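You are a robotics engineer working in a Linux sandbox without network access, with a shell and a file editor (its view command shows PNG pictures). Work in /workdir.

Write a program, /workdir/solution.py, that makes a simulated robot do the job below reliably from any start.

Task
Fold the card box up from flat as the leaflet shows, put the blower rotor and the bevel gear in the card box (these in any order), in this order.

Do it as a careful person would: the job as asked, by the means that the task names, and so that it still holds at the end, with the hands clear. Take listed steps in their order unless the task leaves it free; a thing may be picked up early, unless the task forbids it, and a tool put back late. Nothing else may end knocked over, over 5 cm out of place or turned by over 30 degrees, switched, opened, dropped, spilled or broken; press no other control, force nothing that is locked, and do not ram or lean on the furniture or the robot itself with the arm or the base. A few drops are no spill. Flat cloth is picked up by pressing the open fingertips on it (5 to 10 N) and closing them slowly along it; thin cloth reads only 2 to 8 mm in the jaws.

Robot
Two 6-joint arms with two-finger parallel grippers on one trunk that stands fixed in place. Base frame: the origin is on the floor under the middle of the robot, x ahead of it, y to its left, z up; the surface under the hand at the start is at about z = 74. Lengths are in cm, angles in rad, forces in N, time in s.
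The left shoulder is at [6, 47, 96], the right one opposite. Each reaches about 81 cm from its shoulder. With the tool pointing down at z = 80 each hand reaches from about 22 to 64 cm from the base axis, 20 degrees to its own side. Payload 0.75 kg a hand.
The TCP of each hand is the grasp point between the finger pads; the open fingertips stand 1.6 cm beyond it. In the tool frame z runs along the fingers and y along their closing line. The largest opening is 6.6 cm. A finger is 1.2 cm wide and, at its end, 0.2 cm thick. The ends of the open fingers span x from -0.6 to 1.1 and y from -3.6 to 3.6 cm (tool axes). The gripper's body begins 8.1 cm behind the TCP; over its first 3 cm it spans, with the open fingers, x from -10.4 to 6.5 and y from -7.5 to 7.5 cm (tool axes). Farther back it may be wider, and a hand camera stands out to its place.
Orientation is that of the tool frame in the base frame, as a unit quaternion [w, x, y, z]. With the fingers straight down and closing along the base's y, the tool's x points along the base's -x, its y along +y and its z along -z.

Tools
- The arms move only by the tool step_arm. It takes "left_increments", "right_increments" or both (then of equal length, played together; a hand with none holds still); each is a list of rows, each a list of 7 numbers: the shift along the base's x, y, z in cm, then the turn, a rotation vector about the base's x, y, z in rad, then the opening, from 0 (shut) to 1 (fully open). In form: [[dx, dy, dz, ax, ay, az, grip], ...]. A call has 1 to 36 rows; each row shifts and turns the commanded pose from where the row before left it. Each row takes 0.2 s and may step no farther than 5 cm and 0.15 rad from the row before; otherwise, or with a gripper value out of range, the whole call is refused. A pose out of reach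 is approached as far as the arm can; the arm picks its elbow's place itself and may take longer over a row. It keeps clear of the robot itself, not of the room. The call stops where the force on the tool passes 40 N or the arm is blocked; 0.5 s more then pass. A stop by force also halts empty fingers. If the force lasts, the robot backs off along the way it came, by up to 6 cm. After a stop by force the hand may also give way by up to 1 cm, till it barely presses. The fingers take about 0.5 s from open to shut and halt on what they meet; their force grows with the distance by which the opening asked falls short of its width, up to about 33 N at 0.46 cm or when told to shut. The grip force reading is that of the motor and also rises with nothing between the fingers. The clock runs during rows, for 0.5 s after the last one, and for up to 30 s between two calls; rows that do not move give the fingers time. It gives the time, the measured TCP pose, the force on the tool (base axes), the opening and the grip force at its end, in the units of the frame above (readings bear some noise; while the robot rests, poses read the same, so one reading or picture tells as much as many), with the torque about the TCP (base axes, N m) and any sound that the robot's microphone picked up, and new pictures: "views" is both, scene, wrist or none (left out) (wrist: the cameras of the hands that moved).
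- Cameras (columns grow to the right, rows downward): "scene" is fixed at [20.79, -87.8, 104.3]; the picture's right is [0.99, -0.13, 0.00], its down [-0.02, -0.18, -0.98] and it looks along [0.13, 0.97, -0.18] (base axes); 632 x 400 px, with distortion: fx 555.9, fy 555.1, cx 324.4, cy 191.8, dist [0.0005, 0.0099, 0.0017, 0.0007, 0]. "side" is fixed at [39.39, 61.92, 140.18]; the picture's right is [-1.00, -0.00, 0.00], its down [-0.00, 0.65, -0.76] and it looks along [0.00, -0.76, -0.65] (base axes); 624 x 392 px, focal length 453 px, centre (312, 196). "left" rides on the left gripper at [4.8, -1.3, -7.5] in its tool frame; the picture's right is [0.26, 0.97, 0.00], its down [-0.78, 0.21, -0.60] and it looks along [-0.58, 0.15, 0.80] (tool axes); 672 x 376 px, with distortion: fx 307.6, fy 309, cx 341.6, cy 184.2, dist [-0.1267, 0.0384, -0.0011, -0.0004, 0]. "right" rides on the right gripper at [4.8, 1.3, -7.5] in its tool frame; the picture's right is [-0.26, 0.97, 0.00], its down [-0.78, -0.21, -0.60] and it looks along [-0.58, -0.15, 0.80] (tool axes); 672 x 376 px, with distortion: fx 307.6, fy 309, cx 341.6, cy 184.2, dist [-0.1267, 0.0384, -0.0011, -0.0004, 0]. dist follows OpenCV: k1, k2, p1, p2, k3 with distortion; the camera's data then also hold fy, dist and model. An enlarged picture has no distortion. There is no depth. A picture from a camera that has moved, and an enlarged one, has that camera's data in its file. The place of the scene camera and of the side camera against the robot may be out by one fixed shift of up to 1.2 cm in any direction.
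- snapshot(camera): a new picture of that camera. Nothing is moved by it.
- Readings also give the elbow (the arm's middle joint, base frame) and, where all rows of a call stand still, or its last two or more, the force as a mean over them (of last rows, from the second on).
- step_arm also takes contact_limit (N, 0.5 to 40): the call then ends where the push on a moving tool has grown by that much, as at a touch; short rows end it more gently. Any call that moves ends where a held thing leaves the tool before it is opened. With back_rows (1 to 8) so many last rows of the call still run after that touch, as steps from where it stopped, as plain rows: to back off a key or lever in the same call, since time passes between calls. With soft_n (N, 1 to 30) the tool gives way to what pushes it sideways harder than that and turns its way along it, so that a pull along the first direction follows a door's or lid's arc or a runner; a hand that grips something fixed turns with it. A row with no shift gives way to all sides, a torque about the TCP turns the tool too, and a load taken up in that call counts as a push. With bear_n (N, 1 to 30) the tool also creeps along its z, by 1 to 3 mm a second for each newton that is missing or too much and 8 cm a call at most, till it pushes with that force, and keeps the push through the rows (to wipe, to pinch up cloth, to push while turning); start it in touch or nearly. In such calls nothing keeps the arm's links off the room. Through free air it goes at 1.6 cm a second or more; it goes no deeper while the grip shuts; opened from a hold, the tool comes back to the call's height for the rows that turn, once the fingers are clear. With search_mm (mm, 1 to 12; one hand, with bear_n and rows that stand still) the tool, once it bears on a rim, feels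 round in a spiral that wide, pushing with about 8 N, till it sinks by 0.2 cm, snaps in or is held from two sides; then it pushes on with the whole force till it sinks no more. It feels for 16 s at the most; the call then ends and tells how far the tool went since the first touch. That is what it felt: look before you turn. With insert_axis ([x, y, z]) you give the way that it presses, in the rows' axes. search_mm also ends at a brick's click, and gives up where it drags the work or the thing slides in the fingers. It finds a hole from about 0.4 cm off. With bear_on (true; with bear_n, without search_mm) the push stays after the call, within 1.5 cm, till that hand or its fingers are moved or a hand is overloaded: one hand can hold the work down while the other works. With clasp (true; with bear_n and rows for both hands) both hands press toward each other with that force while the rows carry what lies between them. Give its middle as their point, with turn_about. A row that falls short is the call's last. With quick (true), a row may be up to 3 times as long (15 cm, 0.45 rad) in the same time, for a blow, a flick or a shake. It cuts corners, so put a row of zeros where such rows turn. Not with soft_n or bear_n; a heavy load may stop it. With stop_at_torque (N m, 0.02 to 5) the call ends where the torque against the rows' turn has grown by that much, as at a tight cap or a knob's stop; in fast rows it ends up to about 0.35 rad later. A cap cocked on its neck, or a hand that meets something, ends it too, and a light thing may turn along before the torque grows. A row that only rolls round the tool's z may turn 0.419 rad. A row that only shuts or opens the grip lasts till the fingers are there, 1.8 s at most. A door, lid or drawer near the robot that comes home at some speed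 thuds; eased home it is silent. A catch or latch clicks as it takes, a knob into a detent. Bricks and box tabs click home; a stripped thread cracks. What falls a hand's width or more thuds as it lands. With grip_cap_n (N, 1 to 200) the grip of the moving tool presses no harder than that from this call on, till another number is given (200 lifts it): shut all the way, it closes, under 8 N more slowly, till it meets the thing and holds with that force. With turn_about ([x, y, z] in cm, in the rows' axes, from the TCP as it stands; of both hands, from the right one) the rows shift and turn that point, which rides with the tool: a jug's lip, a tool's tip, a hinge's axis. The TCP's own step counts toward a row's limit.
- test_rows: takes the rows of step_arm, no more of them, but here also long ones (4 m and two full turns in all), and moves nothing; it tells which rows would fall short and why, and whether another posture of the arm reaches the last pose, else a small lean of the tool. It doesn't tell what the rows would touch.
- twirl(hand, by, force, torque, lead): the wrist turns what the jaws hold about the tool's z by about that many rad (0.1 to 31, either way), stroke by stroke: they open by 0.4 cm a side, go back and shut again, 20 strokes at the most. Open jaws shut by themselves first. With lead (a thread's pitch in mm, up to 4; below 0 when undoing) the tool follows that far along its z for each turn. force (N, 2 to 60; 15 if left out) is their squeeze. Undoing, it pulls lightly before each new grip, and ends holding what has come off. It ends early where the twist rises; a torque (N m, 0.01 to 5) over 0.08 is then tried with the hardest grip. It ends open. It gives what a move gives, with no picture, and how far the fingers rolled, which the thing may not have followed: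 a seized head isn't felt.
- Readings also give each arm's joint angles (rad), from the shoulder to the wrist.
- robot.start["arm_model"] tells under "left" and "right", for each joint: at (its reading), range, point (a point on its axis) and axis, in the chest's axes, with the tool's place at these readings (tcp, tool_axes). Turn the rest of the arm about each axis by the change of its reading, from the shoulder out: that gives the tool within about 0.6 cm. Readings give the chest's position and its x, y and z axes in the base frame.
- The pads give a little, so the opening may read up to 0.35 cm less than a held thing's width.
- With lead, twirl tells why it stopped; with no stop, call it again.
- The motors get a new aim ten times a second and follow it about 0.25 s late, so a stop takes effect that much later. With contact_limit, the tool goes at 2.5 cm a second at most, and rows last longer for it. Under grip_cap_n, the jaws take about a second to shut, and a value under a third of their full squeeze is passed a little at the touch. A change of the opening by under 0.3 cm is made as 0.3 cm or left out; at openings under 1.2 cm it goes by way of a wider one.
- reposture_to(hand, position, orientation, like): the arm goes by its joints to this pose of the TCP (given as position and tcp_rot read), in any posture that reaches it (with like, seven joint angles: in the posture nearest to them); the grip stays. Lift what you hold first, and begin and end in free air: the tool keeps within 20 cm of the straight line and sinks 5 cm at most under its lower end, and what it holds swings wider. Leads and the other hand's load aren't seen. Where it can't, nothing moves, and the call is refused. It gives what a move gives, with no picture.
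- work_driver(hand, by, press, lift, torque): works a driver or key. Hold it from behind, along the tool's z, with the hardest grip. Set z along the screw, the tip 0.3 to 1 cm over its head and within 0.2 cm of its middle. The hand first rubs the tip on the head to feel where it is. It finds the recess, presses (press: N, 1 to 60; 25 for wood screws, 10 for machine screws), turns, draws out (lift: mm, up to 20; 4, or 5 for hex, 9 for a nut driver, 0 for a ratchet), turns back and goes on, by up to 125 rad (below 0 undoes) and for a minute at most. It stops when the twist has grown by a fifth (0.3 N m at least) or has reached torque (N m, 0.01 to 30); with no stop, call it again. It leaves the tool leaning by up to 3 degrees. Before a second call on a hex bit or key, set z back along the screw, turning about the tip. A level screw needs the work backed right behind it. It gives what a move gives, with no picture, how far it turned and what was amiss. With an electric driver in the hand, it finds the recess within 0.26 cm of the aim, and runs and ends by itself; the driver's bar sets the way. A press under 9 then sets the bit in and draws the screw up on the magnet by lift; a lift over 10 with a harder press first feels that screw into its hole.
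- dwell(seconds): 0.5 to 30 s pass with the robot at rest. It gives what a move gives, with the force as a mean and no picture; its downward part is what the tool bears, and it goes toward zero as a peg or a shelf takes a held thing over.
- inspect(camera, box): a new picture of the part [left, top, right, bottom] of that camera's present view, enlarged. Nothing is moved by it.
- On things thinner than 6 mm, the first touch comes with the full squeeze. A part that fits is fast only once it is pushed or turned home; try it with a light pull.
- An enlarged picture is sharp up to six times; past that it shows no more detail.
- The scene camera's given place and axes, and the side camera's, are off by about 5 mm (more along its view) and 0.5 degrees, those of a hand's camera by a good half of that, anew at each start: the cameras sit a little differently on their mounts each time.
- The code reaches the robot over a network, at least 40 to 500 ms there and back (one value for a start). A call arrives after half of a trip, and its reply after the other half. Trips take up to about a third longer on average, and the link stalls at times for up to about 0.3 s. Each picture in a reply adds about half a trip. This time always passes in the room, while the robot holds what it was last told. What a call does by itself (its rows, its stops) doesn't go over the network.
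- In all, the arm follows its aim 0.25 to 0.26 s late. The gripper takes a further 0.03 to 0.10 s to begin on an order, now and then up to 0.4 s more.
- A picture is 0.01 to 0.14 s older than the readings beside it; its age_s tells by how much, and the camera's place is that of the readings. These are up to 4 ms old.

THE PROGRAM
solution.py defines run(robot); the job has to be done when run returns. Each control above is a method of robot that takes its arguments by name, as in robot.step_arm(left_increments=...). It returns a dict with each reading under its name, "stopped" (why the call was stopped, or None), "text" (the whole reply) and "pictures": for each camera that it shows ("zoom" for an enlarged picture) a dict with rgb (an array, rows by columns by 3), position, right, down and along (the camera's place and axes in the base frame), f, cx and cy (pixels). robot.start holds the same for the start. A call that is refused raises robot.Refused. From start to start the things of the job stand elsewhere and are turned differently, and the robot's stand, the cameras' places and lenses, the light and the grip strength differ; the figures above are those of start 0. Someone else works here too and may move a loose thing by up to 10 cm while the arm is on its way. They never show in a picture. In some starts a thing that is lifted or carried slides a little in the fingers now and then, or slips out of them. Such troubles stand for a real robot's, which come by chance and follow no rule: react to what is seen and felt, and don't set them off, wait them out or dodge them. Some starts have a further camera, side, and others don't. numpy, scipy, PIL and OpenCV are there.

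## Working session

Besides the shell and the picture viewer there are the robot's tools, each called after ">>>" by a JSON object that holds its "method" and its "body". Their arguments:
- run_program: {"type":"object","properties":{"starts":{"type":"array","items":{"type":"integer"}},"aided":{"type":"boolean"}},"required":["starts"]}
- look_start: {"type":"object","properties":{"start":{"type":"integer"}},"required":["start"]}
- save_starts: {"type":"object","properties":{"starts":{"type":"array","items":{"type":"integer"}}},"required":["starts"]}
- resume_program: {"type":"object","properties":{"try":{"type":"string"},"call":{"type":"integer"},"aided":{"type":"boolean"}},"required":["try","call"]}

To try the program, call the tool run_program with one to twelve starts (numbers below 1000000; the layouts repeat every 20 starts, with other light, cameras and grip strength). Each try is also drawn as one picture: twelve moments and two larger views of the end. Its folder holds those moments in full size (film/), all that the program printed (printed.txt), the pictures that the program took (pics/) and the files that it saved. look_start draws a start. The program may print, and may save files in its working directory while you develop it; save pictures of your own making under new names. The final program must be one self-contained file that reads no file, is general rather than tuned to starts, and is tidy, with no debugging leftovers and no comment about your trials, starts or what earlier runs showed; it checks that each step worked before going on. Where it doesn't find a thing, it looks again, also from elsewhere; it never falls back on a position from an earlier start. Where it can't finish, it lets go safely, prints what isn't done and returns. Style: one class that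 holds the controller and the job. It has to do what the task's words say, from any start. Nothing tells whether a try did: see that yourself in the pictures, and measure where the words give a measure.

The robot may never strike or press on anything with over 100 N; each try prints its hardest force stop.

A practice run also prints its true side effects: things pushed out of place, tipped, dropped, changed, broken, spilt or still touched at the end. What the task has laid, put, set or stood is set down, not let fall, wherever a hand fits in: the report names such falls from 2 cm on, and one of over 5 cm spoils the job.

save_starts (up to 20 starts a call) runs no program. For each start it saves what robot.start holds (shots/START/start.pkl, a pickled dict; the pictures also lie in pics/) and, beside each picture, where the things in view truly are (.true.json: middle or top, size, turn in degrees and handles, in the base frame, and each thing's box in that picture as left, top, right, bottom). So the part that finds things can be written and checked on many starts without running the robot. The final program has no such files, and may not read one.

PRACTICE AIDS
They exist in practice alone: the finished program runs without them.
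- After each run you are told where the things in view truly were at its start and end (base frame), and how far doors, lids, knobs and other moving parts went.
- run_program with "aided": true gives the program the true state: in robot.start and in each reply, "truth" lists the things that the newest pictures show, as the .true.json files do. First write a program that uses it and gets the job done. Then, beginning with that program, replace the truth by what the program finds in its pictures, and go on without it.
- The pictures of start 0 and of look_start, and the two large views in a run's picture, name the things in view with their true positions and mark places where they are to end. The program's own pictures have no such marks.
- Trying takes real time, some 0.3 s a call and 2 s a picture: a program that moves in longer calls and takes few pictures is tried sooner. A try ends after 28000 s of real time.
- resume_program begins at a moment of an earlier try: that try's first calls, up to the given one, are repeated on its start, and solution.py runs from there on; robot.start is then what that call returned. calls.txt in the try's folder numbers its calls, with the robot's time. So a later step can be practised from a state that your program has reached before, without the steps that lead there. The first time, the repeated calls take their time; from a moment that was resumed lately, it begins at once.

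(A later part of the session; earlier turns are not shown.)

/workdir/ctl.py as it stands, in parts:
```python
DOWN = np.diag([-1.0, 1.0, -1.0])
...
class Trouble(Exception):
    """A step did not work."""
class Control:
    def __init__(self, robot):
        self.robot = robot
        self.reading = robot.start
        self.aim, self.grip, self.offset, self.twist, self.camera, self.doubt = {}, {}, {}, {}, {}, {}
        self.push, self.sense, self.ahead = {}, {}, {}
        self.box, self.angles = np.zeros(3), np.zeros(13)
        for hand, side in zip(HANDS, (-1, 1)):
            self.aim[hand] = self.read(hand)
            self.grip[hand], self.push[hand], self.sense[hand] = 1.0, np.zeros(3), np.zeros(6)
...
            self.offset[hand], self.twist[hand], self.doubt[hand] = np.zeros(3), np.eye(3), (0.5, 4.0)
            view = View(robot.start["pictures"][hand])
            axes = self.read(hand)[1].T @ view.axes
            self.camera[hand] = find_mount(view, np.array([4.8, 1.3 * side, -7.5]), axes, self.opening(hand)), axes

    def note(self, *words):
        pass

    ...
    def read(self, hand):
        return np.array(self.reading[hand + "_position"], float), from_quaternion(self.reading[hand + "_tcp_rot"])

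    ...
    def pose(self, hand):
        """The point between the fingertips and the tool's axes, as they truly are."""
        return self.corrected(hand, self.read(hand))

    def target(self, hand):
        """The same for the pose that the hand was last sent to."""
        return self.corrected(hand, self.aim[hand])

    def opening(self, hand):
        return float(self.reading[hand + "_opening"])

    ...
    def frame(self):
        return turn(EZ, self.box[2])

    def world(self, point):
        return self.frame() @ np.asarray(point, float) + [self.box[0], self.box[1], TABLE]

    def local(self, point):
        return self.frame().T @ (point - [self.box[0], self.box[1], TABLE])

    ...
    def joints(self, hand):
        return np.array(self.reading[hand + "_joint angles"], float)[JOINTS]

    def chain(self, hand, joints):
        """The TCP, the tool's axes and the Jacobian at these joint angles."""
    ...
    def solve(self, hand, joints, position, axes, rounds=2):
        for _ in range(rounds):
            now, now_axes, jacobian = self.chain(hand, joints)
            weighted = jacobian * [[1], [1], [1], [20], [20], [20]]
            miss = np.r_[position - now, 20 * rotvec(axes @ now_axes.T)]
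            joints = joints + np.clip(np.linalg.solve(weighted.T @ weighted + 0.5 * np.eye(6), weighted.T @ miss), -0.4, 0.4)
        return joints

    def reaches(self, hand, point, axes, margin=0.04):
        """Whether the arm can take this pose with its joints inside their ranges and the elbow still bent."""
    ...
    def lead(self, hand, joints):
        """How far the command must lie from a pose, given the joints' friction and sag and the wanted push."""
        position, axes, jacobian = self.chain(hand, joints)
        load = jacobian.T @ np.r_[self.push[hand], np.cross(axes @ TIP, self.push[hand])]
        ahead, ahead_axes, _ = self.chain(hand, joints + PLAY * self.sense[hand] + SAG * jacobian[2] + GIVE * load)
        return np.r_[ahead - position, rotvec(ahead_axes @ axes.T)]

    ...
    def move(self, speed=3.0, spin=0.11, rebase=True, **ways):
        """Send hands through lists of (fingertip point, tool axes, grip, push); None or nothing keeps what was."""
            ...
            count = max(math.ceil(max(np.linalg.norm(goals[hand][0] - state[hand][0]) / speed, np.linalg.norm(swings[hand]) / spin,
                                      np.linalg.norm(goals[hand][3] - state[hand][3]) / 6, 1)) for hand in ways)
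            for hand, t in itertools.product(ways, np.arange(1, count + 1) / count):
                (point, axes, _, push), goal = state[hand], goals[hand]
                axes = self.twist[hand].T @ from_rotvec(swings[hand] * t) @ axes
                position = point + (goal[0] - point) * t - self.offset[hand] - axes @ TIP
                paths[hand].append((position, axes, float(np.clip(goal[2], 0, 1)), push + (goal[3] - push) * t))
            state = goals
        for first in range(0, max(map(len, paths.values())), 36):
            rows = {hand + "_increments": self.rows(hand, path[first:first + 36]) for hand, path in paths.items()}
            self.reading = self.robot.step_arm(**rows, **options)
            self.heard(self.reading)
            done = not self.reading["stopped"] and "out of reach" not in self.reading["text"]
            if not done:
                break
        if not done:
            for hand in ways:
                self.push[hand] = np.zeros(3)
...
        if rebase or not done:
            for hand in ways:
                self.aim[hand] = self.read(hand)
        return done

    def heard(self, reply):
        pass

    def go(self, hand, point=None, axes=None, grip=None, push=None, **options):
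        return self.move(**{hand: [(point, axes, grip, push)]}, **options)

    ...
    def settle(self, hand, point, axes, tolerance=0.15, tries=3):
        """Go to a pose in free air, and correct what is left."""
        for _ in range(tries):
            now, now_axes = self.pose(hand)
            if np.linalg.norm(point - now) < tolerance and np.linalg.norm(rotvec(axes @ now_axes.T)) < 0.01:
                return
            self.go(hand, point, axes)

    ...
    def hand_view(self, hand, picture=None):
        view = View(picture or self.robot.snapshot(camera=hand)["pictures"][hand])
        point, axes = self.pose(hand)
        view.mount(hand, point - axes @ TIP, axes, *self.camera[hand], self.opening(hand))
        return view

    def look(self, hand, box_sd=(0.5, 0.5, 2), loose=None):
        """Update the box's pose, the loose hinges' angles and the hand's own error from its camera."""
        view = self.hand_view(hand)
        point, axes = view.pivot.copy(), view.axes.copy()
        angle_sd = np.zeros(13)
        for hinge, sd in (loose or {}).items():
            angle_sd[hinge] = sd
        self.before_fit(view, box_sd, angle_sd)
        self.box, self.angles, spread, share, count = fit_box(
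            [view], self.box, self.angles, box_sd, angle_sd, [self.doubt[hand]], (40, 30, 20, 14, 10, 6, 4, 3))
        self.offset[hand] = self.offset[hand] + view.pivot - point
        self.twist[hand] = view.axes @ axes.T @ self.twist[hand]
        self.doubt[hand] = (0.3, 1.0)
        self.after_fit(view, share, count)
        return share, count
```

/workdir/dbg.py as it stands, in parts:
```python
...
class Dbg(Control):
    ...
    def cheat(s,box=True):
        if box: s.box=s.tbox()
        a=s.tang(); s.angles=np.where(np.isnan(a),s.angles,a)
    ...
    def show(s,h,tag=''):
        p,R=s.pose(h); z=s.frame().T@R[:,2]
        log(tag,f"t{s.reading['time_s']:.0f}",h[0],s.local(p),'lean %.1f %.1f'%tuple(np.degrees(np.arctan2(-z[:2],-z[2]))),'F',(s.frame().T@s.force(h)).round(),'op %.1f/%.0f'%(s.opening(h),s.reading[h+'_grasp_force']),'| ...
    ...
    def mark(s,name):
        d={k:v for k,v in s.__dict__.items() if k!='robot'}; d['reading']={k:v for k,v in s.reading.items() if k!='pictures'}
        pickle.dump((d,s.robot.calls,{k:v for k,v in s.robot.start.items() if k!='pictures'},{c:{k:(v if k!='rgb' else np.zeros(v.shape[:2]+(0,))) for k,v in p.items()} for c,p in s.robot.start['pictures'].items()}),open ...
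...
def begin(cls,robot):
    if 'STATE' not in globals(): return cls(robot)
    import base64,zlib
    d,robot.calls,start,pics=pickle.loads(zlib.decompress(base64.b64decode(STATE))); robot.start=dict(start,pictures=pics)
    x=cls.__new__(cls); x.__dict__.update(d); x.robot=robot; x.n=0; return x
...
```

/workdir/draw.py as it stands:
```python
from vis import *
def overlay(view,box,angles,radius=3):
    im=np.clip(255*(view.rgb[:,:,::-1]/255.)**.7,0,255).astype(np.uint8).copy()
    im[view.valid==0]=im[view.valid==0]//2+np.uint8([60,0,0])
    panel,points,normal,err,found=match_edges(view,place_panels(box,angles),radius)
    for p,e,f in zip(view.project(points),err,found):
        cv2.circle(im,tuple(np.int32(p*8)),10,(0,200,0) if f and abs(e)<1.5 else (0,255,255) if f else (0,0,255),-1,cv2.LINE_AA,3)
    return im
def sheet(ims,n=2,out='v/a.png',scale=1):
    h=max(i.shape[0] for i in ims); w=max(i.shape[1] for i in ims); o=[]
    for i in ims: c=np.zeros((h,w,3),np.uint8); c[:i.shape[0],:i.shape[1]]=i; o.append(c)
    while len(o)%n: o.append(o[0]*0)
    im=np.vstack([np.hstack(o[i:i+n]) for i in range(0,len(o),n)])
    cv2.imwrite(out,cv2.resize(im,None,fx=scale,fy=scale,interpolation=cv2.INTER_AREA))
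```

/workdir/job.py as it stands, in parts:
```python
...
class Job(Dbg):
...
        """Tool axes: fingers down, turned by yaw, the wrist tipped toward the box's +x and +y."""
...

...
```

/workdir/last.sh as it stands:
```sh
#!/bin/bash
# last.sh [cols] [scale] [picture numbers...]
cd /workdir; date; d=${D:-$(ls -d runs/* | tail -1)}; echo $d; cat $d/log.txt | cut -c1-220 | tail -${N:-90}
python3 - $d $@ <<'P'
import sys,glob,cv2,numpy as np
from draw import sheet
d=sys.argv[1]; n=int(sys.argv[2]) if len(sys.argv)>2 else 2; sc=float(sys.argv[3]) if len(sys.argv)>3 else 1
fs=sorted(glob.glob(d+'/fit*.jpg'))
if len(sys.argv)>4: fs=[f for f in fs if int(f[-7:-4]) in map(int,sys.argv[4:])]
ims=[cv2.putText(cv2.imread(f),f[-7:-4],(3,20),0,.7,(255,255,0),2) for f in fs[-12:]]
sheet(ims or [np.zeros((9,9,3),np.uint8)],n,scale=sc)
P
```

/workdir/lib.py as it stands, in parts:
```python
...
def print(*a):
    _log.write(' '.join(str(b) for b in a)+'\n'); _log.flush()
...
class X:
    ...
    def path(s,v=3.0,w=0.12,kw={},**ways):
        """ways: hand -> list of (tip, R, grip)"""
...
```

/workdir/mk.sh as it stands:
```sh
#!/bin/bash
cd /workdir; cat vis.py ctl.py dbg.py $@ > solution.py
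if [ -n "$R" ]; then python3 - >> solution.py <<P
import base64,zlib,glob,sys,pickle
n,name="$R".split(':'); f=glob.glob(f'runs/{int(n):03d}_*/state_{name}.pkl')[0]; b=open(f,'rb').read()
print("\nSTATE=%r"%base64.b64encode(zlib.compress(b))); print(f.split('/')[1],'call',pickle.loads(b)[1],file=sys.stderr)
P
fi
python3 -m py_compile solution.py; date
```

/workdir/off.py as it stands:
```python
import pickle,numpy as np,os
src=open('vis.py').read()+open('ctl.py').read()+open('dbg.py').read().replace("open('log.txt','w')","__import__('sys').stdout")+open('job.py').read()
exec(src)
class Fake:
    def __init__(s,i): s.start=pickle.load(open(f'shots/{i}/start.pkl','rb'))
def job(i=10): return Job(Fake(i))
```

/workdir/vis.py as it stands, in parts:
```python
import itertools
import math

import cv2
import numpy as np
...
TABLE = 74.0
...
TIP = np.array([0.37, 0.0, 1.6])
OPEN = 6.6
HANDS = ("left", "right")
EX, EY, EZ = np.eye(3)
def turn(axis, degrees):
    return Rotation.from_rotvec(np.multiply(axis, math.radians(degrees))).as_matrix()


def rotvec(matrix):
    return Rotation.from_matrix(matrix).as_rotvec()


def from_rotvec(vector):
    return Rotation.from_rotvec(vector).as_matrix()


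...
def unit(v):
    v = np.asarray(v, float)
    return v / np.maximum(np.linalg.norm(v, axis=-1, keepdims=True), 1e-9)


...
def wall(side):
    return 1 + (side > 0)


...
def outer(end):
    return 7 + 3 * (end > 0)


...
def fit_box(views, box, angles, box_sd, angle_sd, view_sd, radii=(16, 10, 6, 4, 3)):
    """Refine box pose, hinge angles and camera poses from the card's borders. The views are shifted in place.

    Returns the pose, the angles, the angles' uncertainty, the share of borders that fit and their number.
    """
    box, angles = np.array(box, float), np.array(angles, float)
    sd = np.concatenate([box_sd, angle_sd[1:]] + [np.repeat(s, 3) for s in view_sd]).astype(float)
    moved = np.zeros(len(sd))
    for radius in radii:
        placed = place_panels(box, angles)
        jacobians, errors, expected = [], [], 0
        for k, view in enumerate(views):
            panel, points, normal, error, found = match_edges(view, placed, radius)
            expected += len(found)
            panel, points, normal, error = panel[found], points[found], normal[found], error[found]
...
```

```bash
cd /workdir && ./last.sh 3 0.7 | grep -v "  miss \[.*\] \[[^]]*\]$"
```

```text
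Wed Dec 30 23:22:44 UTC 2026
runs/045_start10
axes right (-90, 0, -28, 0)
 look5 r 0.74 46 box [30.52 18.93  2.62] d [ 0.07 -0.03 -0.14] w [-0.5  2.2 -1.7] F14 B13
press t140 r [-1.53 -9.65  0.32] lean 1.9 -28.0 F [-3. -3. 20.] op 0.0/26 | F17 B15 box[30.4 18.4  3. ] t0
axes left (90, 14, 12)
 look6 l 0.65 66 box [30.66 18.9   2.63] d [0.21 0.04 0.12] w [-2.1 -0.7  3.6] F14 B14
29.36 t146 l [ 8.36 -1.91  2.45] lean 14.1 12.2 F [ 6. -2. -4.] op 6.6/1 | F17 B28 box[30.4 18.4  3. ] t0
51.89 t147 l [ 6.88 -1.69  4.18] lean 14.3 12.2 F [ 9. -3. -6.] op 6.6/0 | F17 B48 box[30.1 18.4  4. ] t0
74.42 t148 l [ 4.49 -1.58  5.34] lean 14.5 11.9 F [10. -1. -4.] op 6.6/0 | F17 B68 box[29.4 18.2  6. ] t0
96.94 t150 l [ 2.89 -1.48  5.63] lean 15.0 11.8 F [10. -2. -3.] op 6.6/0 | F17 B77 box[28.6 17.9  9. ] t0
119.47 t151 l [ 0.61 -1.77  5.38] lean 14.9 12.0 F [ 7. -1.  2.] op 6.6/1 | F17 B106 box[28.6 17.9  9. ] t0
142.00 t153 l [-0.75 -1.95  4.26] lean 14.7 11.9 F [ 5.  1. 13.] op 6.6/0 | F17 B129 box[28.6 17.9  9. ] t0
78.00 t155 l [ 4.28 -1.96  5.52] lean 14.7 12.1 F [-5.  3.  2.] op 6.6/0 | F17 B68 box[28.6 17.9  9. ] t0
 look8 l 0.79 110 box [29.33 18.46  7.9 ] d [0.46 0.12 0.07] w [-1.8 -0.8  2.8] F14 B67
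swept t157 l [ 7.99 -2.35  9.66] lean 15.1 10.3 F [-1.  0. -4.] op 6.6/0 | F17 B68 box[28.6 17.9  9. ] t0
MARK d call 125
axes left (90, 0, 10, 0)
 look9 l 0.81 61 box [29.17 18.41  7.96] d [ 0.63  0.17 -0.05] w [-2.  -0.9  3. ] F14 B67
press t164 l [-0.2   8.35  0.22] lean 0.1 9.4 F [-0.  4. 20.] op 0.0/25 | F17 B68 box[28.6 17.9  9. ] t0
 look10 l 0.75 6 box [34.9  18.64  2.88] d [ 0.74  0.2  -0.07] w [-2.  -1.1  3. ] F14 B67
slid t168 r [ 0.7  -9.55  0.35] lean 1.4 -26.5 F [ 6. 12. 12.] op 0.0/26 | F16 B67 box[34.3 18.4  3. ] t0
 look11 l 0.83 5 box [35.8  18.76  0.38] d [ 0.76  0.21 -0.06] w [-2.  -1.1  3. ] F14 B67
slid t171 r [ 0.63 -9.89  0.4 ] lean 2.0 -26.4 F [ 6. 12. 12.] op 0.0/26 | F16 B67 box[35.2 18.5  0. ] t0
axes right (-90, 0, -28, 0)
 look12 r 0.98 56 box [35.72 18.81  0.4 ] d [ 0.16 -0.08 -0.26] w [-1.   2.  -1.9] F14 B67
press t183 r [ 0.61 -9.82  0.22] lean 2.3 -27.5 F [ -5. -10.  24.] op 0.0/25 | F16 B66 box[35.  17.9  1. ] t0
axes left (90, -14, 12)
 look13 l 0.91 74 box [36.   18.6   0.34] d [ 0.71  0.25 -0.12] w [-2.4 -1.2  3.1] F15 B67
  # ["left hand out of reach, approached as far as the arm can: row 2 (row 2: the arm would meet the robot's body; short by 1.3 cm and 0.0 rad)"]
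  # ["left hand out of reach, approached as far as the arm can: row 1 (row 1: the arm would meet the robot's body; short by 1.4 cm and 0.017 rad)"]
  # ["left hand out of reach, approached as far as the arm can: row 1 (row 1: the arm would meet the robot's body; short by 1.3 cm and 0.017 rad)"]
  # ["left hand out of reach, approached as far as the arm can: row 1 (row 1: the arm would meet the robot's body; short by 0.9 cm and 0.017 rad)"]
29.76 t190 l [-10.04  -1.99   2.71] lean -14.3 13.0 F [-2.  3.  2.] op 6.6/0 | F16 B66 box[35.  17.9  1. ] t0
52.21 t192 l [-6.54 -1.89  4.14] lean -14.2 12.2 F [-1.  1. -3.] op 6.6/0 | F16 B66 box[35.  17.9  1. ] t0
74.66 t193 l [-4.09 -1.71  5.13] lean -14.5 12.2 F [-4.  4.  1.] op 6.6/0 | F16 B66 box[35.  17.9  1. ] t0
97.10 t195 l [-2.36 -1.64  5.37] lean -14.8 12.4 F [-3.  3.  1.] op 6.6/0 | F16 B66 box[35.  17.9  1. ] t0
119.55 t196 l [-0.74 -1.57  4.61] lean -14.6 12.2 F [-4.  3.  2.] op 6.6/0 | F16 B66 box[35.  17.9  1. ] t0
142.00 t197 l [ 0.57 -1.3   3.34] lean -14.2 11.7 F [-4.  5.  1.] op 6.6/0 | F16 B66 box[35.  17.9  1. ] t0
78.00 t200 l [-4.7  -1.83  5.08] lean -14.0 11.9 F [ 4. -4. -3.] op 6.6/0 | F16 B66 box[35.  17.9  1. ] t0
 look15 l 0.74 63 box [36.18 18.34  0.88] d [ 0.68  0.3  -0.18] w [-2.7 -0.7  3.2] F82 B67
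swept t201 l [-7.45 -1.31  9.21] lean -13.4 12.4 F [-1.  0. -3.] op 6.6/0 | F16 B66 box[35.  17.9  1. ] t0
MARK e call 157
axes left (90, 0, 10, 0)
  # ['stopped in row 8 (right hand): the force on the tool passed its limit at 50 N (the readings are from after the stop); the commanded pose is now the measured one']
 look16 l 0.66 59 box [36.04 18.39  0.89] d [ 0.82  0.24 -0.12] w [-2.5 -1.   3.3] F82 B67
press t210 l [-0.17  8.15  0.16] lean 0.6 9.9 F [-4.  2. 11.] op 0.0/26 | F16 B66 box[35.  17.9  1. ] t0
 look17 l 0.50 2 box [30.47 17.81 -4.27] d [ 0.83  0.18 -0.14] w [-2.5 -1.   3.3] F82 B67
slid t213 r [ -0.65 -10.76   0.44] lean 5.2 -24.6 F [ 3.  7. -4.] op 0.0/0 | F16 B66 box[30.7 17.1  1. ] t0
 look18 l 0.00 0 box [33.32 16.94  5.75] d [ 0.83  0.18 -0.14] w [-2.5 -1.   3.3] F82 B67
slid t216 r [  0.21 -11.28   0.89] lean -0.6 -25.7 F [-5. -5.  3.] op 0.0/0 | F16 B66 box[31.3 16.7  0. ] t0
 look19 l 0.00 0 box [30.48 17.21 -5.62] d [ 0.83  0.18 -0.14] w [-2.5 -1.   3.3] F82 B67
slid t220 r [ -0.82 -11.79   0.84] lean 5.7 -25.1 F [ 4.  5. -4.] op 0.0/0 | F16 B66 box[30.1 17.4  1. ] t0
 look20 l 0.80 4 box [33.97 17.76  4.93] d [ 0.77  0.12 -0.04] w [-2.5 -0.9  3.2] F82 B67
slid t223 r [ -0.24 -12.91   1.08] lean -0.6 -25.9 F [-5. -6.  2.] op 0.0/0 | F16 B66 box[30.4 17.2  1. ] t0
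axes right (-90, 0, -31, -6)
 look21 r 0.00 0 box [33.97 17.76  4.93] d [ 0.16 -0.08 -0.26] w [-1.   2.  -1.9] F82 B67
press t234 r [-0.71 -3.9   0.28] lean -1.5 -30.6 F [ -7. -11.  25.] op 0.0/25 | F16 B66 box[30.2 16.7  1. ] t0
MARK f call 181
axes left (90, 0, 15)
 look22 l 0.52 23 box [32.51 17.1   3.07] d [ 1.04  0.24 -0.3 ] w [-2.2 -1.6  4.2] F82 B71 lb-2
ear60 t240 l [ 3.56 12.78  3.22] lean -2.5 14.7 F [ 6.  2. -0.] op 0.0/25 | F16 B92 lb57 box[30.2 16.7  1. ] t0
ear120 t242 l [5.16 7.71 2.52] lean -1.2 14.4 F [-5.  3.  1.] op 6.6/0 | F16 B66 lb137 box[29.7 16.5  5. ] t0
pinched t244 l [5.71 7.89 2.75] lean -1.4 14.5 F [-5.  1. -0.] op 1.8/0 | F16 B67 lb169 box[29.7 16.5  5. ] t0
 look24 l 0.66 59 box [31.16 16.84  5.8 ] d [1.29 0.28 0.24] w [-3.1 -0.9  4.5] F82 B64 lb90
ear t248 l [ 7.94 13.09  9.72] lean 0.0 15.4 F [-1.  1. -3.] op 6.6/0 | F16 B65 lb90 box[29.7 16.5  5. ] t0
axes left (90, 0, 15)
  # ["left hand out of reach, approached as far as the arm can: row 8 (row 8: the arm would meet the robot's body; short by 2.3 cm and 0.0 rad)"]
 look25 l 0.86 32 box [31.49 17.22  5.89] d [1.23 0.21 0.34] w [-3.  -1.2  4.2] F86 B64 lf1 lb90
  # ["left hand out of reach, approached as far as the arm can: row 4 (row 4: the arm would meet the robot's body; short by 0.9 cm and 0.0 rad)"]
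ear60 t253 l [-8.64 13.59  5.23] lean -1.1 15.6 F [ 2. -1.  4.] op 0.0/26 | F16 B65 lb90 box[29.7 16.6  5. ] t0
  # ["stopped in row 4 (left hand): the force on the tool passed its limit at 53 N (the readings are from after the stop) (hand on the robot's body); the commanded pose is now the measured one"]
ear120 t254 l [-5.46 13.02  5.22] lean -4.6 16.9 F [ 4. -3. -4.] op 6.5/0 | F16 B65 lb90 box[29.8 16.7  5. ] t0
pinched t258 l [-6.41  8.49  3.03] lean -4.6 16.9 F [ 3. -3. -4.] op 1.8/0 | F16 B65 lb90 box[29.7 16.6  5. ] t0
  # ["stopped in row 6 (left hand): the arm was blocked (arm near the robot's body); the commanded pose is now the measured one"]
 look27 l 0.61 47 box [30.86 16.98  5.57] d [1.35 0.26 0.11] w [-2.1 -1.1  4.5] F99 B64 lf80 lb90
ear t260 l [-4.56 11.05  2.47] lean -4.8 16.0 F [-0.  4.  2.] op 6.6/0 | F16 B65 lb90 box[29.7 16.6  5. ] t0
MARK g call 197
```

```bash
cd /workdir && python3 lay.py >/dev/null && cp v/a.png v/lay.png && python3 - <<'P'
import cv2,numpy as np
ims=[cv2.imread(f'shots/{i}/pics/000_{c}.png') for i,c in ((3,'side'),(3,'scene'),(15,'side'),(13,'side'))]
ims=[cv2.resize((255*(im/255.)**.6).astype(np.uint8),(624,392)) for im in ims]
cv2.imwrite('v/a.png',np.vstack([np.hstack(ims[:2]),np.hstack(ims[2:])]))
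P
```

```text
(no output)
```

View /workdir/v/a.png

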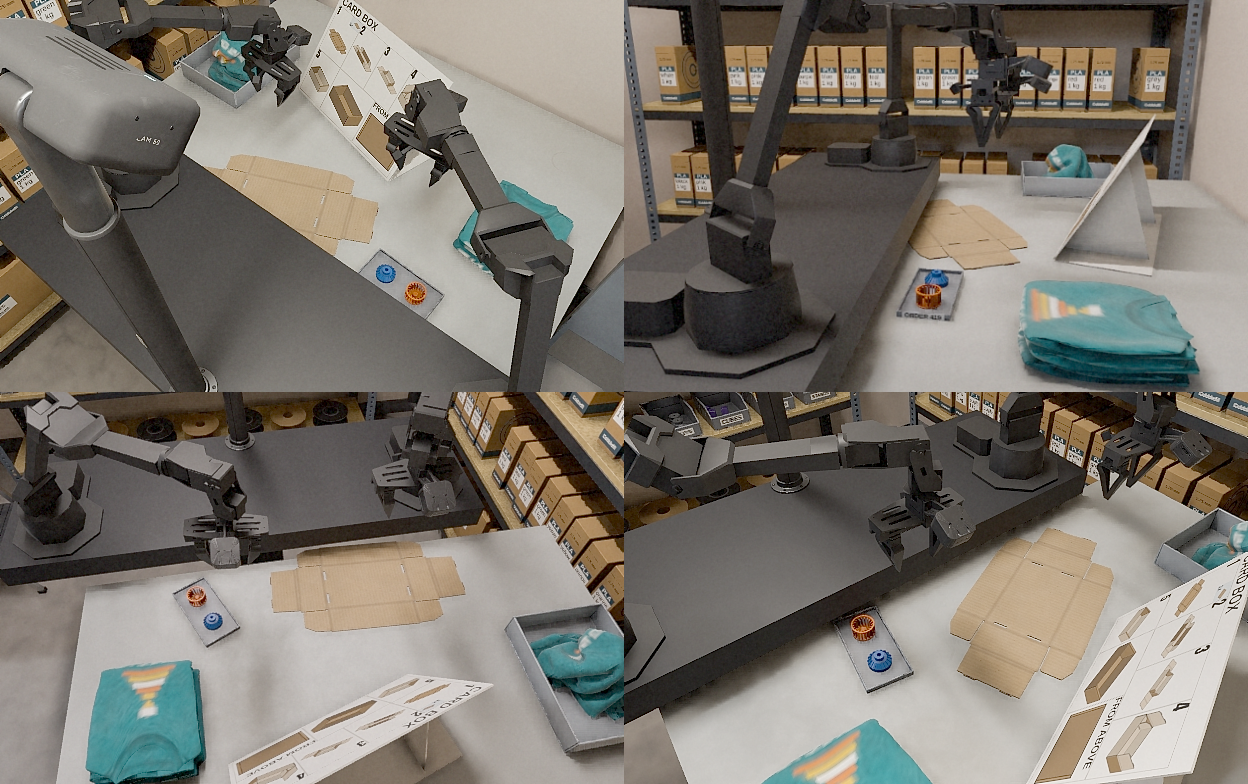

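View /workdir/v/lay.png

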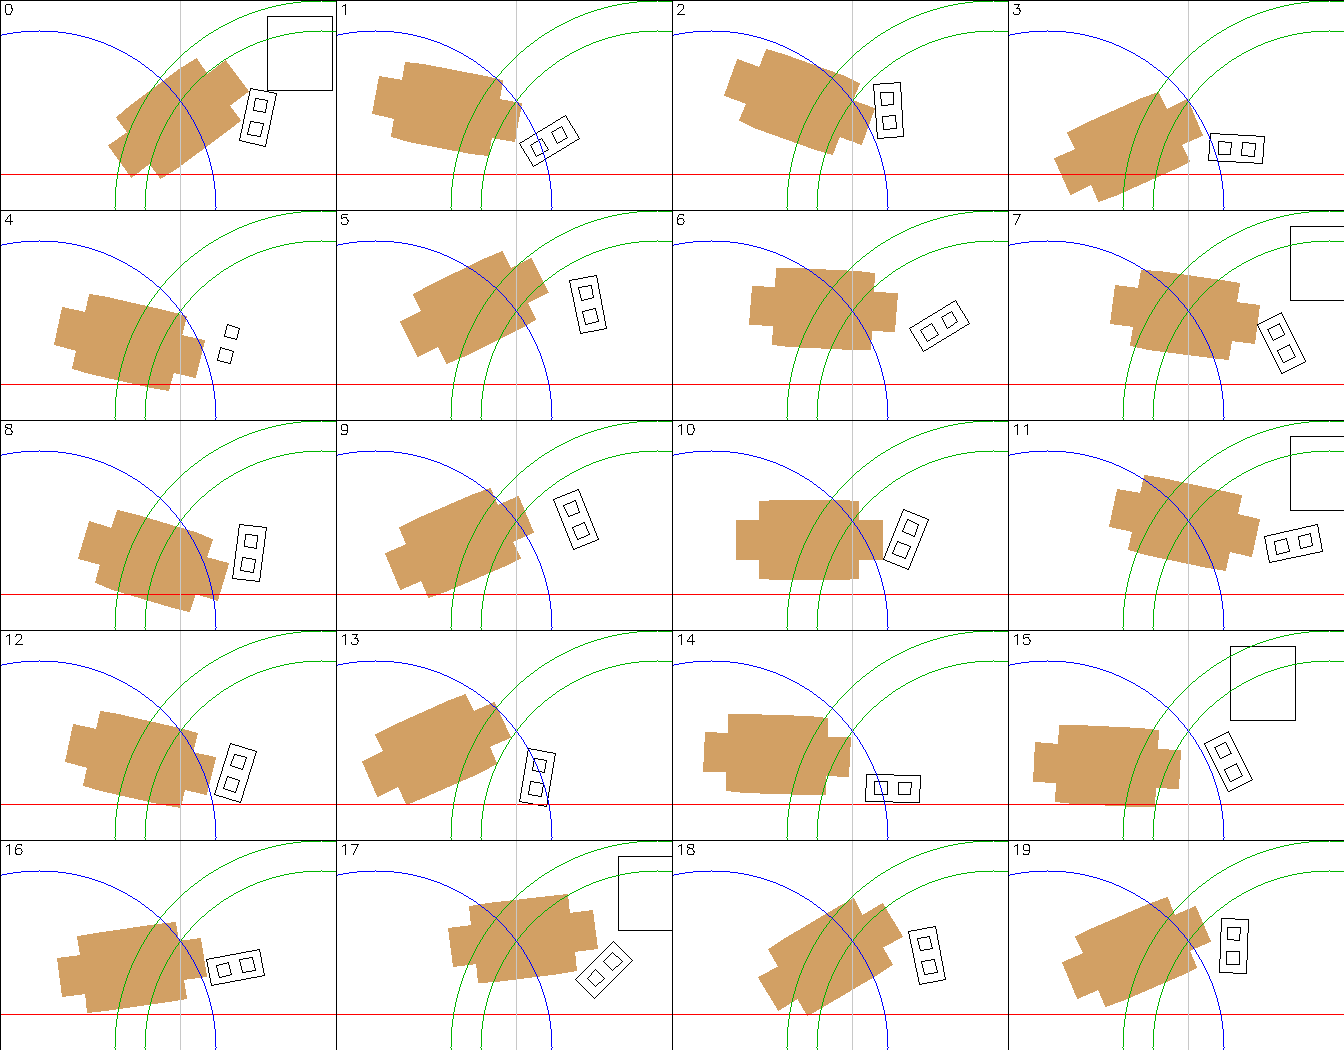

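```bash
cd /workdir && cat > t4.py <<'P'
from off import *
x=job(10)
for h in HANDS: print(h,np.array(x.robot.start['arm_model'][h]['range']).round(2).tolist())
x.box=np.zeros(3)
for yaw in (-90,90,0):
  for lean in (0,10,20,30,38,45,52):
    row=[]
    for X in (26,30,35,40,45):
        best=None
        for sw in (0,-15,-30):
          A=x.tool(yaw,0,-lean,sw)
          ys=[Y for Y in range(-10,36,1) if x.reaches('right',np.array([X,Y,74.3]),A,0.02)]
          row.append('%3s'%(max(ys) if ys else '-'))
        row.append('|')
    print(yaw,lean,' '.join(row))
P
python3 t4.py
```

```text
left [[-3.05, 3.05], [-1.82, 1.22], [0.0, 0.0], [0.03, 3.11], [-3.05, 3.05], [-1.83, 2.2], [-3.05, 3.05]]
right [[-3.05, 3.05], [-1.82, 1.22], [0.0, 0.0], [0.03, 3.11], [-3.05, 3.05], [-1.83, 2.2], [-3.05, 3.05]]
-90 0   9   4   - |   7   7   - |   5   5  -8 |   2   2  -1 |  -2  -2  -2 |
-90 10  13   7   - |  11  11   - |   9   9  -6 |   6   6   1 |   2   2   3 |
-90 20  16  11   - |  14  15  -9 |  12  13  -3 |   9  10   3 |   5   6   7 |
-90 30  19  14  -6 |  17  18  -5 |  15  16   0 |  12  13   6 |   8  10  11 |
-90 38  21  18   2 |  19  20   2 |  17  18   3 |  13  15   8 |   9  12  13 |
-90 45  22  21   9 |  20  22  10 |  18  19   9 |  15  17   9 |  10  13  14 |
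-90 52  23  21  16 |  21  22  16 |  18  20  16 |  15  18  14 |  11  14  13 |
90 0   8   8   8 |   7   7   7 |   4   4   4 |   1   1   1 |  -3  -3  -3 |
90 10  12  12  12 |  10  11  11 |   8   8   8 |   5   5   5 |   1   2   2 |
90 20  15  16  16 |  14  14  14 |  11  12  12 |   8   9  10 |   4   6   6 |
90 30  18  19  19 |  17  18  18 |  14  15  16 |  11  13  13 |   7   9  10 |
90 38  20  21  21 |  19  20  20 |  16  18  18 |  13  15  15 |   9  11  12 |
90 45  22  23  22 |  20  21  21 |  18  19  19 |  14  16  17 |  10  13  14 |
90 52  23  23  23 |  21  22  22 |  18  20  20 |  15  16  18 |  11  14  15 |
0 0   9   9   9 |   7   7   7 |   4   4   5 |   1   1   1 |  -3  -3  -2 |
0 10  12  13  13 |  11  11  11 |   8   9   9 |   5   6   6 |   1   2   2 |
0 20  16  16  16 |  14  15  15 |  11  12  13 |   8   9  10 |   4   6   7 |
0 30  19  19  19 |  17  18  18 |  14  16  16 |  11  13  13 |   7   9  10 |
0 38  21  21  21 |  19  20  20 |  16  18  18 |  13  15  16 |   9  11  13 |
0 45  22  23  22 |  20  21  21 |  17  19  19 |  14  16  17 |  10  13  14 |
0 52  23  24  23 |  21  22  22 |  18  20  20 |  15  17  18 |  10  14  15 |
```

```bash
cd /workdir && cp job.py job_old1.py && python3 - <<'P'
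s=open('vis.py').read()
s=s.replace("sd = np.concatenate([box_sd, angle_sd[1:]] + [np.repeat(s, 3) for s in view_sd]).astype(float)","sd = np.concatenate([box_sd, angle_sd[1:], *view_sd]).astype(float)")
open('vis.py','w').write(s)
s=open('ctl.py').read()
s=s.replace("np.zeros(3), np.eye(3), (0.5, 4.0)","np.zeros(3), np.eye(3), (0, 0, 0.5, 4, 4, 4)")
s=s.replace("self.doubt[hand] = (0.3, 1.0)","self.doubt[hand] = (0, 0, 0.25, 1, 1, 0.5)")
s=s.replace('''        view = self.hand_view(hand)
        point, axes = view.pivot.copy()''','''        self.offset[hand] = self.offset[hand] / 2
        view = self.hand_view(hand)
        point, axes = view.pivot.copy()''')
a=s.index("        for first in range(0, max(map(len, paths.values())), 36):"); b=s.index("    def heard(self")
s=s[:a]+'''        for first in range(0, max(map(len, paths.values())), 36):
            rows = {hand + "_increments": self.rows(hand, path[first:first + 36]) for hand, path in paths.items()}
            self.reading = self.robot.step_arm(**rows, **options)
            self.heard(self.reading)
            if self.reading["stopped"]:
                for hand in HANDS:
                    self.push[hand], self.aim[hand] = np.zeros(3), self.read(hand)
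                    self.ahead[hand] = self.lead(hand, self.joints(hand))
                raise Trouble("a move was stopped")
        if rebase:
            for hand in ways:
                self.aim[hand] = self.read(hand)
        if max(map(float, re.findall(r"short by ([0-9.]+) cm", self.reading["text"])), default=0) > 1:
            raise Trouble("a pose was out of reach")

'''+s[b:]
open('ctl.py','w').write(s)
s=open('vis.py').read().replace("import math\n","import math\nimport re\n"); open('vis.py','w').write(s)
P
cat > job.py <<'P'


NO_PUSH = np.zeros(3)
WALL_LENGTH = 6.25
WALL_MOMENT = 30.0


def sin(degrees):
    return math.sin(math.radians(degrees))


def cos(degrees):
    return math.cos(math.radians(degrees))


def rest_after(peak):
    """The angle to which a crease springs back from this fold."""
    return 0.55 * (peak - 10)


def other(hand):
    return HANDS[hand == "left"]


def own_side(hand):
    return 1 if hand == "left" else -1


class Job(Dbg):
    def tool(self, yaw=0.0, lean_x=0.0, lean_y=0.0, swing=0.0):
        """Tool axes: fingers down, turned by yaw, the wrist tipped toward the box's +x and +y."""
        return self.frame() @ turn(EZ, swing) @ turn(EY, lean_x) @ turn(EX, -lean_y) @ turn(EZ, yaw) @ DOWN

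    def by_finger(self, point, axes, side, opening=OPEN):
        """Where the hand must be for the lowest corner of its finger on this side to be at a point of the box's frame."""
        across = axes[:, 1] * np.sign(axes[:, 1] @ self.frame() @ side)
        return self.world(point) + 0.5 * abs(axes[2, 0]) * EZ - across * opening / 2

    def first_reachable(self, hand, points, choices):
        """The first of these sets of arguments of tool() with which the hand reaches all these points."""
        for choice in choices:
            if all(self.reaches(hand, self.world(point), self.tool(*choice)) for point in points):
                self.note('axes', hand, choice)
                return choice
        raise Trouble("the card lies out of reach")

    def travel(self, hand, point, axes, grip, height=12):
        """Up, across and down."""
        start = self.target(hand)[0]
        high = [np.r_[p[:2], max(p[2], TABLE + height)] for p in (start, point)]
        self.move(**{hand: [(None, None, None, NO_PUSH), (high[0],), (high[1], axes, grip), (point,)]})

    def withdraw(self, hand, distance=22):
        """Lift a hand off the box and take it to its own side."""
        side = own_side(hand)
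        self.travel(hand, self.world([0, distance * side, 16]), self.tool(90 * side, 0, 15 * side), 1)

    def bear(self, newtons, *hands):
        """From just over the card, put the fingertips down and keep them pressing."""
        self.move(rebase=False, **{hand: [(self.target(hand)[0] - 0.9 * EZ,), (None, None, None, -newtons * EZ)] for hand in hands})
        for _ in range(3):
            off = {hand: (self.pose(hand)[0] - self.target(hand)[0]) * EZ for hand in hands}
            if max(abs(d[2]) for d in off.values()) < 0.15:
                break
            self.move(rebase=False, **{hand: [(self.target(hand)[0] + off[hand],)] for hand in hands})
        for hand in hands:
            self.show(hand, 'press')

    def hover(self, hand, spots, least, most=37, grip=0.0):
        """Bring a hand over the first of these spots that it can press on, leaning away from the other hand."""
        s = own_side(hand)
        for spot in spots:
            choices = [(90 * s, 0, lean * s, 1.5 * (lean - least) * s) for lean in range(least, most + 1, 3)]
            try:
                choice = self.first_reachable(hand, [[*spot, -3], [spot[0] + 2, spot[1], -3], [*spot, 9]], choices)
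            except Trouble:
                continue
            self.travel(hand, self.world([*spot, 8]), self.tool(*choice), 1)
            self.look(hand, (0.7, 0.7, 1))
            axes = self.tool(*choice)
            self.go(hand, self.by_finger([*spot, 4], axes, EX, 0), axes, grip)
            self.go(hand, self.by_finger([*spot, 1.3], axes, EX, 0), axes, grip)
            return
        raise Trouble("the card lies out of reach")

    def hold(self, hand, spots, least=28, most=37, grip=0.0):
        self.hover(hand, spots, least, most, grip)
        self.bear(17, hand)

    def slide(self, goal, right_spots=((0, -7), (0, -14), (0, -20))):
        """Drag the card to a new pose under the fingertips of both hands."""
        goal = np.array(goal, float)
        if np.linalg.norm((goal - self.box) * [1, 1, 0.25]) < 1.2:
            return
        if self.push["left"].any() or self.push["right"].any():
            self.move(**{hand: [(None, None, None, NO_PUSH), (self.target(hand)[0] + 5 * EZ * self.push[hand].any(),)] for hand in HANDS})
        self.hover("left", [(0, 7)], 13)
        self.hover("right", right_spots, 19, 31)
        self.bear(10, *HANDS)
        for _ in range(3):
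            spots = {hand: self.local(self.pose(hand)[0]) for hand in HANDS}
            start, ways = self.box.copy(), {hand: [] for hand in HANDS}
            if np.linalg.norm((goal - start) * [1, 1, 0.25]) < 0.8:
                break
            for t in np.linspace(0, 1, 5):
                self.box = start + (goal - start) * t
                for hand in HANDS:
                    ways[hand].append(self.world(spots[hand]) * [1, 1, 0] + self.target(hand)[0] * EZ)
            self.move(speed=1.2, rebase=False, **{
                hand: [(b, None, None, 3.3 * unit(b - a) - 10 * EZ) for a, b in zip(way, way[1:])]
                + [(), (None, None, None, -10 * EZ)] for hand, way in ways.items()})
            now = [self.pose(hand)[0] for hand in HANDS]
            line, was = now[0] - now[1], spots["left"] - spots["right"]
            self.box[2] = math.degrees(math.atan2(was[0] * line[1] - was[1] * line[0], was[:2] @ line[:2]))
            self.box[:2] += np.mean([p - self.world(spots[hand]) for p, hand in zip(now, HANDS)], 0)[:2]
            self.move(rebase=False, **{hand: [(p * [1, 1, 0] + self.target(hand)[0] * EZ,)] for p, hand in zip(now, HANDS)})
            self.show("right", 'slid %s' % self.box)
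        self.move(**{hand: [(None, None, None, NO_PUSH), (self.target(hand)[0] + 9 * EZ,), (None, None, 1)] for hand in HANDS})
        self.look("left", (1.5, 1.5, 4))

    def scoop(self, index, edge, out, top=45):
        """Pin the card behind a crease with one fingertip, catch the flat panel's edge with the other, and tip the hand."""
        hand, edge = "left", np.array([*edge, 0.0])
        pin = edge - (OPEN - 0.35) * out + 0.3 * EZ

        def tool(yaw, lean):
            return self.tool(yaw, lean * out[0], lean * out[1])

        for yaw in (90, -90) if out[0] else (0, 180):
            if all(self.reaches(hand, self.by_finger(pin + z * EZ, tool(yaw, lean), -out), tool(yaw, lean))
                   for z, lean in ((5, 3), (-3, 3), (-3, -top / 2), (-3, -top), (5, -top))):
                break
        else:
            raise Trouble("the card lies out of reach")
        self.note('yaw', yaw)
        self.travel(hand, self.by_finger(pin + 4 * EZ, tool(yaw, 3), -out), tool(yaw, 3), 1)
        self.look(hand, (0.7, 0.7, 2), {index: 2})
        axes = tool(yaw, 3.5)
        self.settle(hand, self.by_finger(pin + 0.9 * EZ, axes, -out), axes)
        self.bear(15, hand)
        self.go(hand, grip=0.8, rebase=False, grip_cap_n=11)
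        self.go(hand, rebase=False)
        self.show(hand, 'pinched')
        width = self.opening(hand)
        point, now = self.pose(hand)
        pin = self.local(point) - (self.by_finger([0, 0, 0], now, -out, width) - self.world([0, 0, 0])) @ self.frame()
        way = [(self.by_finger(pin, tool(yaw, lean), -out, width), tool(yaw, lean)) for lean in np.linspace(0, -top, 10)]
        for part in ([way[:2], way[2:4], way[4:7], way[7:]] if FINE else [way]):
            self.move(rebase=False, **{hand: part}); self.show(hand, 'tipped')
        self.go(hand, grip=1, rebase=False)
        self.move(**{hand: [(None, None, None, NO_PUSH), (way[-1][0] + 3 * EZ,), (self.world(edge - 3 * out + 8 * EZ), tool(yaw, 0))]}, grip_cap_n=25)
        self.angles[index] = 12
        self.look(hand, (1, 1, 3), {index: 12})
        self.show(hand, 'scooped')
FINE=True
P
cat > e23.py <<'P'
def run_(robot):
    x=begin(Job,robot); x.cheat(); W=x.world
    x.slide([35,19,0]); x.withdraw('right'); x.mark('a')
    x.scoop(wall(1),(12.9,2),EX)
    x.scoop(wall(-1),(-12.9,2),-EX)
    x.scoop(outer(1)+2,(0,23.77),EY)
    x.travel('right',np.array([35,-30,95.]),x.tool(-90),1)
    x.scoop(outer(-1)+2,(0,-23.77),-EY); x.mark('b')
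P
./mk.sh job.py e23.py
```

```text
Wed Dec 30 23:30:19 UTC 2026
```

>>> {"method": "run_program", "body": {"starts": [10], "aided": true}}

```text
start 10: the program ran to its end; ended at 26 s after 15 calls; force stops 0; side effects: none; picture: runs/046_start10/film.png
truly, at the start (base frame, cm): card box middle [35.0, 14.2, 74.1], turned -90.0 degrees; blower rotor middle [31.6, -16.5, 75.7], turned -112.0 degrees; card box inside top [35.4, 14.2, 74.3], turned -90.0 degrees; bevel gear middle [39.0, -19.6, 75.6], turned -112.0 degrees; card box left back ear middle [44.8, 27.6, 74.1], turned to 0.0 degrees (shut 90.0, open 0.0); card box left outer wall middle [35.1, 28.2, 74.1], turned to 0.0 degrees (shut 90.0, open 0.0); card box left wall top middle [35.1, 31.7, 74.1], turned to 0.0 degrees (shut 90.0, open 0.0); card box back wall middle [44.9, 14.2, 74.1], turned to 0.0 degrees (shut 90.0, open 0.0); card box left inner wall middle [35.1, 35.1, 74.1], turned to 0.0 degrees (shut 90.0, open 0.0); card box right inner wall middle [35.0, -6.7, 74.1], turned to 0.0 degrees (shut 90.0, open 0.0); order tray middle [35.3, -18.0, 74.6], turned -112.0 degrees; card box right wall top middle [35.0, -3.3, 74.1], turned to 0.0 degrees (shut 90.0, open 0.0); card box right outer wall middle [35.0, 0.2, 74.1], turned to 0.0 degrees (shut 90.0, open 0.0); card box left front ear middle [25.4, 27.7, 74.1], turned to 0.0 degrees (shut 90.0, open 0.0); card box right front ear middle [25.3, 0.7, 74.1], turned to 0.0 degrees (shut 90.0, open 0.0); card box right back ear middle [44.7, 0.7, 74.1], turned to 0.0 degrees (shut 90.0, open 0.0)
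truly, at the end (base frame, cm): card box middle [35.3, 18.1, 74.1], turned -89.0 degrees; blower rotor middle [31.6, -16.5, 75.7], turned -112.0 degrees; card box inside top [35.7, 18.1, 74.3], turned -89.0 degrees; bevel gear middle [39.0, -19.6, 75.6], turned -112.0 degrees; card box left outer wall middle [35.1, 32.1, 74.2], turned to 0.1 degrees (shut 90.0, open 0.0); card box left wall top middle [35.1, 35.6, 74.2], turned to 0.0 degrees (shut 90.0, open 0.0); card box left front ear middle [25.5, 31.5, 74.2], turned to 0.1 degrees (shut 90.0, open 0.0); card box left back ear middle [44.8, 31.7, 74.2], turned to 0.1 degrees (shut 90.0, open 0.0); card box left inner wall middle [35.1, 39.0, 74.2], turned to 0.0 degrees (shut 90.0, open 0.0); card box front wall middle [25.4, 18.0, 74.2], turned to 0.1 degrees (shut 90.0, open 0.0); card box back wall middle [45.1, 18.2, 74.2], turned to 0.1 degrees (shut 90.0, open 0.0); card box right inner wall middle [35.4, -2.8, 74.2], turned to -0.0 degrees (shut 90.0, open 0.0); card box right wall top middle [35.4, 0.6, 74.2], turned to -0.0 degrees (shut 90.0, open 0.0); card box right outer wall middle [35.4, 4.1, 74.2], turned to 0.0 degrees (shut 90.0, open 0.0); order tray middle [35.3, -18.0, 74.6], turned -112.0 degrees; card box right front ear middle [25.7, 4.5, 74.2], turned to 0.0 degrees (shut 90.0, open 0.0)
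truly, parts that move: card box left back ear turns from 90 (shut) to 0 (open) degrees: 0 at the start, 0 to 0.1 on the way, 0.1 at the end; card box left outer wall turns from 90 (shut) to 0 (open) degrees: 0 at the start, 0 to 0.1 on the way, 0.1 at the end; card box left wall top turns from 90 (shut) to 0 (open) degrees: 0 at the start, 0 to 0 on the way, 0 at the end; card box back wall turns from 90 (shut) to 0 (open) degrees: 0 at the start, 0 to 0.1 on the way, 0.1 at the end; card box left inner wall turns from 90 (shut) to 0 (open) degrees: 0 at the start, 0 to 0 on the way, 0 at the end; card box right inner wall turns from 90 (shut) to 0 (open) degrees: 0 at the start, 0 to 0 on the way, -0 at the end; card box right wall top turns from 90 (shut) to 0 (open) degrees: 0 at the start, 0 to 0 on the way, -0 at the end; card box right outer wall turns from 90 (shut) to 0 (open) degrees: 0 at the start, 0 to 0 on the way, 0 at the end
```

```bash
cd /workdir && ./last.sh 3 0.7
```

```text
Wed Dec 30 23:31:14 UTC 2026
runs/046_start10
axes left (90, 0, 13, 0.0)
 look1 l 0.98 106 box [34.92 14.44 -0.22] d [0.  0.  0.1] w [-2.7 -0.5  3.9] 
axes right (-90, 0, -19, -0.0)
 look2 r 0.84 87 box [35.04 14.73 -0.06] d [ 0.    0.   -0.01] w [-0.7  1.8 -2. ] 
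press t17 l [-0.16  6.64  0.36] lean 0.1 13.1 F [-4.  2. 20.] op 0.0/24 |  box[35.1 14.2  0. ] t0
press t17 r [ 0.01 -7.06  0.42] lean -0.1 -19.0 F [-0. -2. 13.] op 0.0/26 |  box[35.1 14.2  0. ] t0
slid [35.03 19.08  1.58] t20 r [-0.02 -7.43  0.42] lean -1.0 -18.4 F [ 7. 12.  6.] op 0.0/26 |  box[35.3 18.1  0. ] t0
 look3 l 0.98 102 box [35.12 18.32  0.43] d [0.   0.   0.09] w [-2.6 -0.5  3.9] 
MARK a call 15
Traceback (most recent call last):
  File "solution.py", line 555, in run
    try: run_(Counted(robot))
         ~~~~^^^^^^^^^^^^^^^^
  File "solution.py", line 715, in run_
    x.scoop(wall(1),(12.9,2),EX)
    ~~~~~~~^^^^^^^^^^^^^^^^^^^^^
  File "solution.py", line 690, in scoop
    raise Trouble("the card lies out of reach")
<run_path>.Trouble: the card lies out of reach
```

```bash
cd /workdir && cat > t5.py <<'P'
from off import *
x=job(10); hand='left'
def J(point,axes,j=None):
    pos=point-axes@TIP; j=x.joints(hand) if j is None else j
    s,sa,_=x.chain(hand,j); sw=rotvec(axes@sa.T)
    for t in np.linspace(.1,1,10): j=x.solve(hand,j,s+(pos-s)*t,from_rotvec(sw*t)@sa,3)
    return j,np.linalg.norm(x.chain(hand,j)[0]-pos)
for box in ((35,19,0),(32,19,0)):
  x.box=np.array(box,float)
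  for edge,out,yaws in (((12.9,2),EX,(90,-90)),((-12.9,2),-EX,(90,-90)),((0,23.77),EY,(0,180)),((0,-23.77),-EY,(0,180))):
    pin=np.array([*edge,0])-6.25*out+.3*EZ
    for yaw in yaws:
        j=None; r=[]
        for z,lean in ((5,3),(-3,3),(-3,-22),(-3,-45)):
            A=x.tool(yaw,lean*out[0],lean*out[1]); j,e=J(x.by_finger(pin+z*EZ,A,-out),A,j); r.append(str(j.round(1))+('!%.1f'%e if e>.1 else ''))
        print(edge,yaw,*r[1:])
P
python3 t5.py
```

```text
(12.9, 2) 90 [0.6 0.8 1.5 0.  0.9 2.1] [ 0.7  0.6  1.9 -0.7  0.4  2.8] [ 0.8  0.6  2.1 -1.9  0.6  4.2]
(12.9, 2) -90 [ 0.6  0.8  1.5  0.   0.9 -1. ] [ 0.7  0.6  1.9 -0.6  0.4 -0.3] [ 0.9  0.6  2.1 -1.8  0.6  1. ]
(-12.9, 2) 90 [ 1.   0.5  2.2 -0.1  0.4  2.6] [0.8 0.6 2.  0.3 0.9 2.1] [0.6 0.8 1.7 0.4 1.3 1.9]
(-12.9, 2) -90 [ 1.   0.5  2.2 -0.1  0.4 -0.5] [ 0.8  0.6  2.   0.3  0.9 -1.1] [ 0.6  0.8  1.7  0.4  1.4 -1.2]
(0, 23.77) 0 [0.2 0.5 2.3 0.1 0.4 0.1] [ 0.5  0.5  2.2 -0.5  0.7  0.9] [ 0.7  0.7  2.  -0.7  1.1  1.2]
(0, 23.77) 180 [ 0.2  0.4  2.3  0.1  0.4 -3.1] [ 0.5  0.5  2.2 -0.5  0.7 -2.2] [ 0.7  0.7  2.  -0.7  1.1 -2. ]
(0, -23.77) 0 [ 1.   1.1  0.8 -0.   1.3  1. ] [0.9 0.9 1.4 0.4 0.6 0.7] [ 0.8  0.8  1.7  1.5  0.5 -0.5]
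(0, -23.77) 180 [ 1.1  1.1  0.8 -0.   1.2 -2.1] [ 1.   0.8  1.4  0.4  0.6 -2.5] [ 0.8  0.8  1.7  1.6  0.5 -3.7]
(12.9, 2) 90 [0.6 0.7 1.7 0.  0.8 2.1] [ 0.7  0.6  2.  -0.8  0.4  3. ] [ 0.9  0.6  2.2 -1.9  0.6  4.2]
(12.9, 2) -90 [ 0.6  0.7  1.6  0.   0.8 -1. ] [ 0.8  0.6  2.  -0.7  0.4 -0.1] [ 0.9  0.6  2.2 -1.8  0.6  1.1]
(-12.9, 2) 90 [ 1.   0.4  2.3 -0.1  0.4  2.7] [0.8 0.5 2.1 0.4 0.8 2.1] [0.7 0.7 1.8 0.5 1.3 1.9]
(-12.9, 2) -90 [ 1.1  0.5  2.3 -0.1  0.4 -0.4] [ 0.8  0.6  2.1  0.4  0.8 -1. ] [ 0.7  0.8  1.8  0.5  1.3 -1.2]
(0, 23.77) 0 [0.2 0.4 2.4 0.2 0.3 0.1] [ 0.5  0.5  2.3 -0.5  0.7  1. ] [ 0.7  0.7  2.1 -0.6  1.1  1.2]
(0, 23.77) 180 [ 0.2  0.4  2.4  0.2  0.3 -3.1] [ 0.5  0.5  2.3 -0.5  0.7 -2.1] [ 0.7  0.6  2.1 -0.6  1.1 -1.9]
(0, -23.77) 0 [ 1.1  1.1  0.9 -0.   1.2  1.1] [1.  0.8 1.5 0.4 0.6 0.7] [ 0.9  0.8  1.8  1.7  0.5 -0.7]
(0, -23.77) 180 [ 1.1  1.1  1.  -0.   1.2 -2. ] [ 1.   0.8  1.5  0.4  0.5 -2.4] [ 0.9  0.8  1.8  1.7  0.5 -3.8]
```

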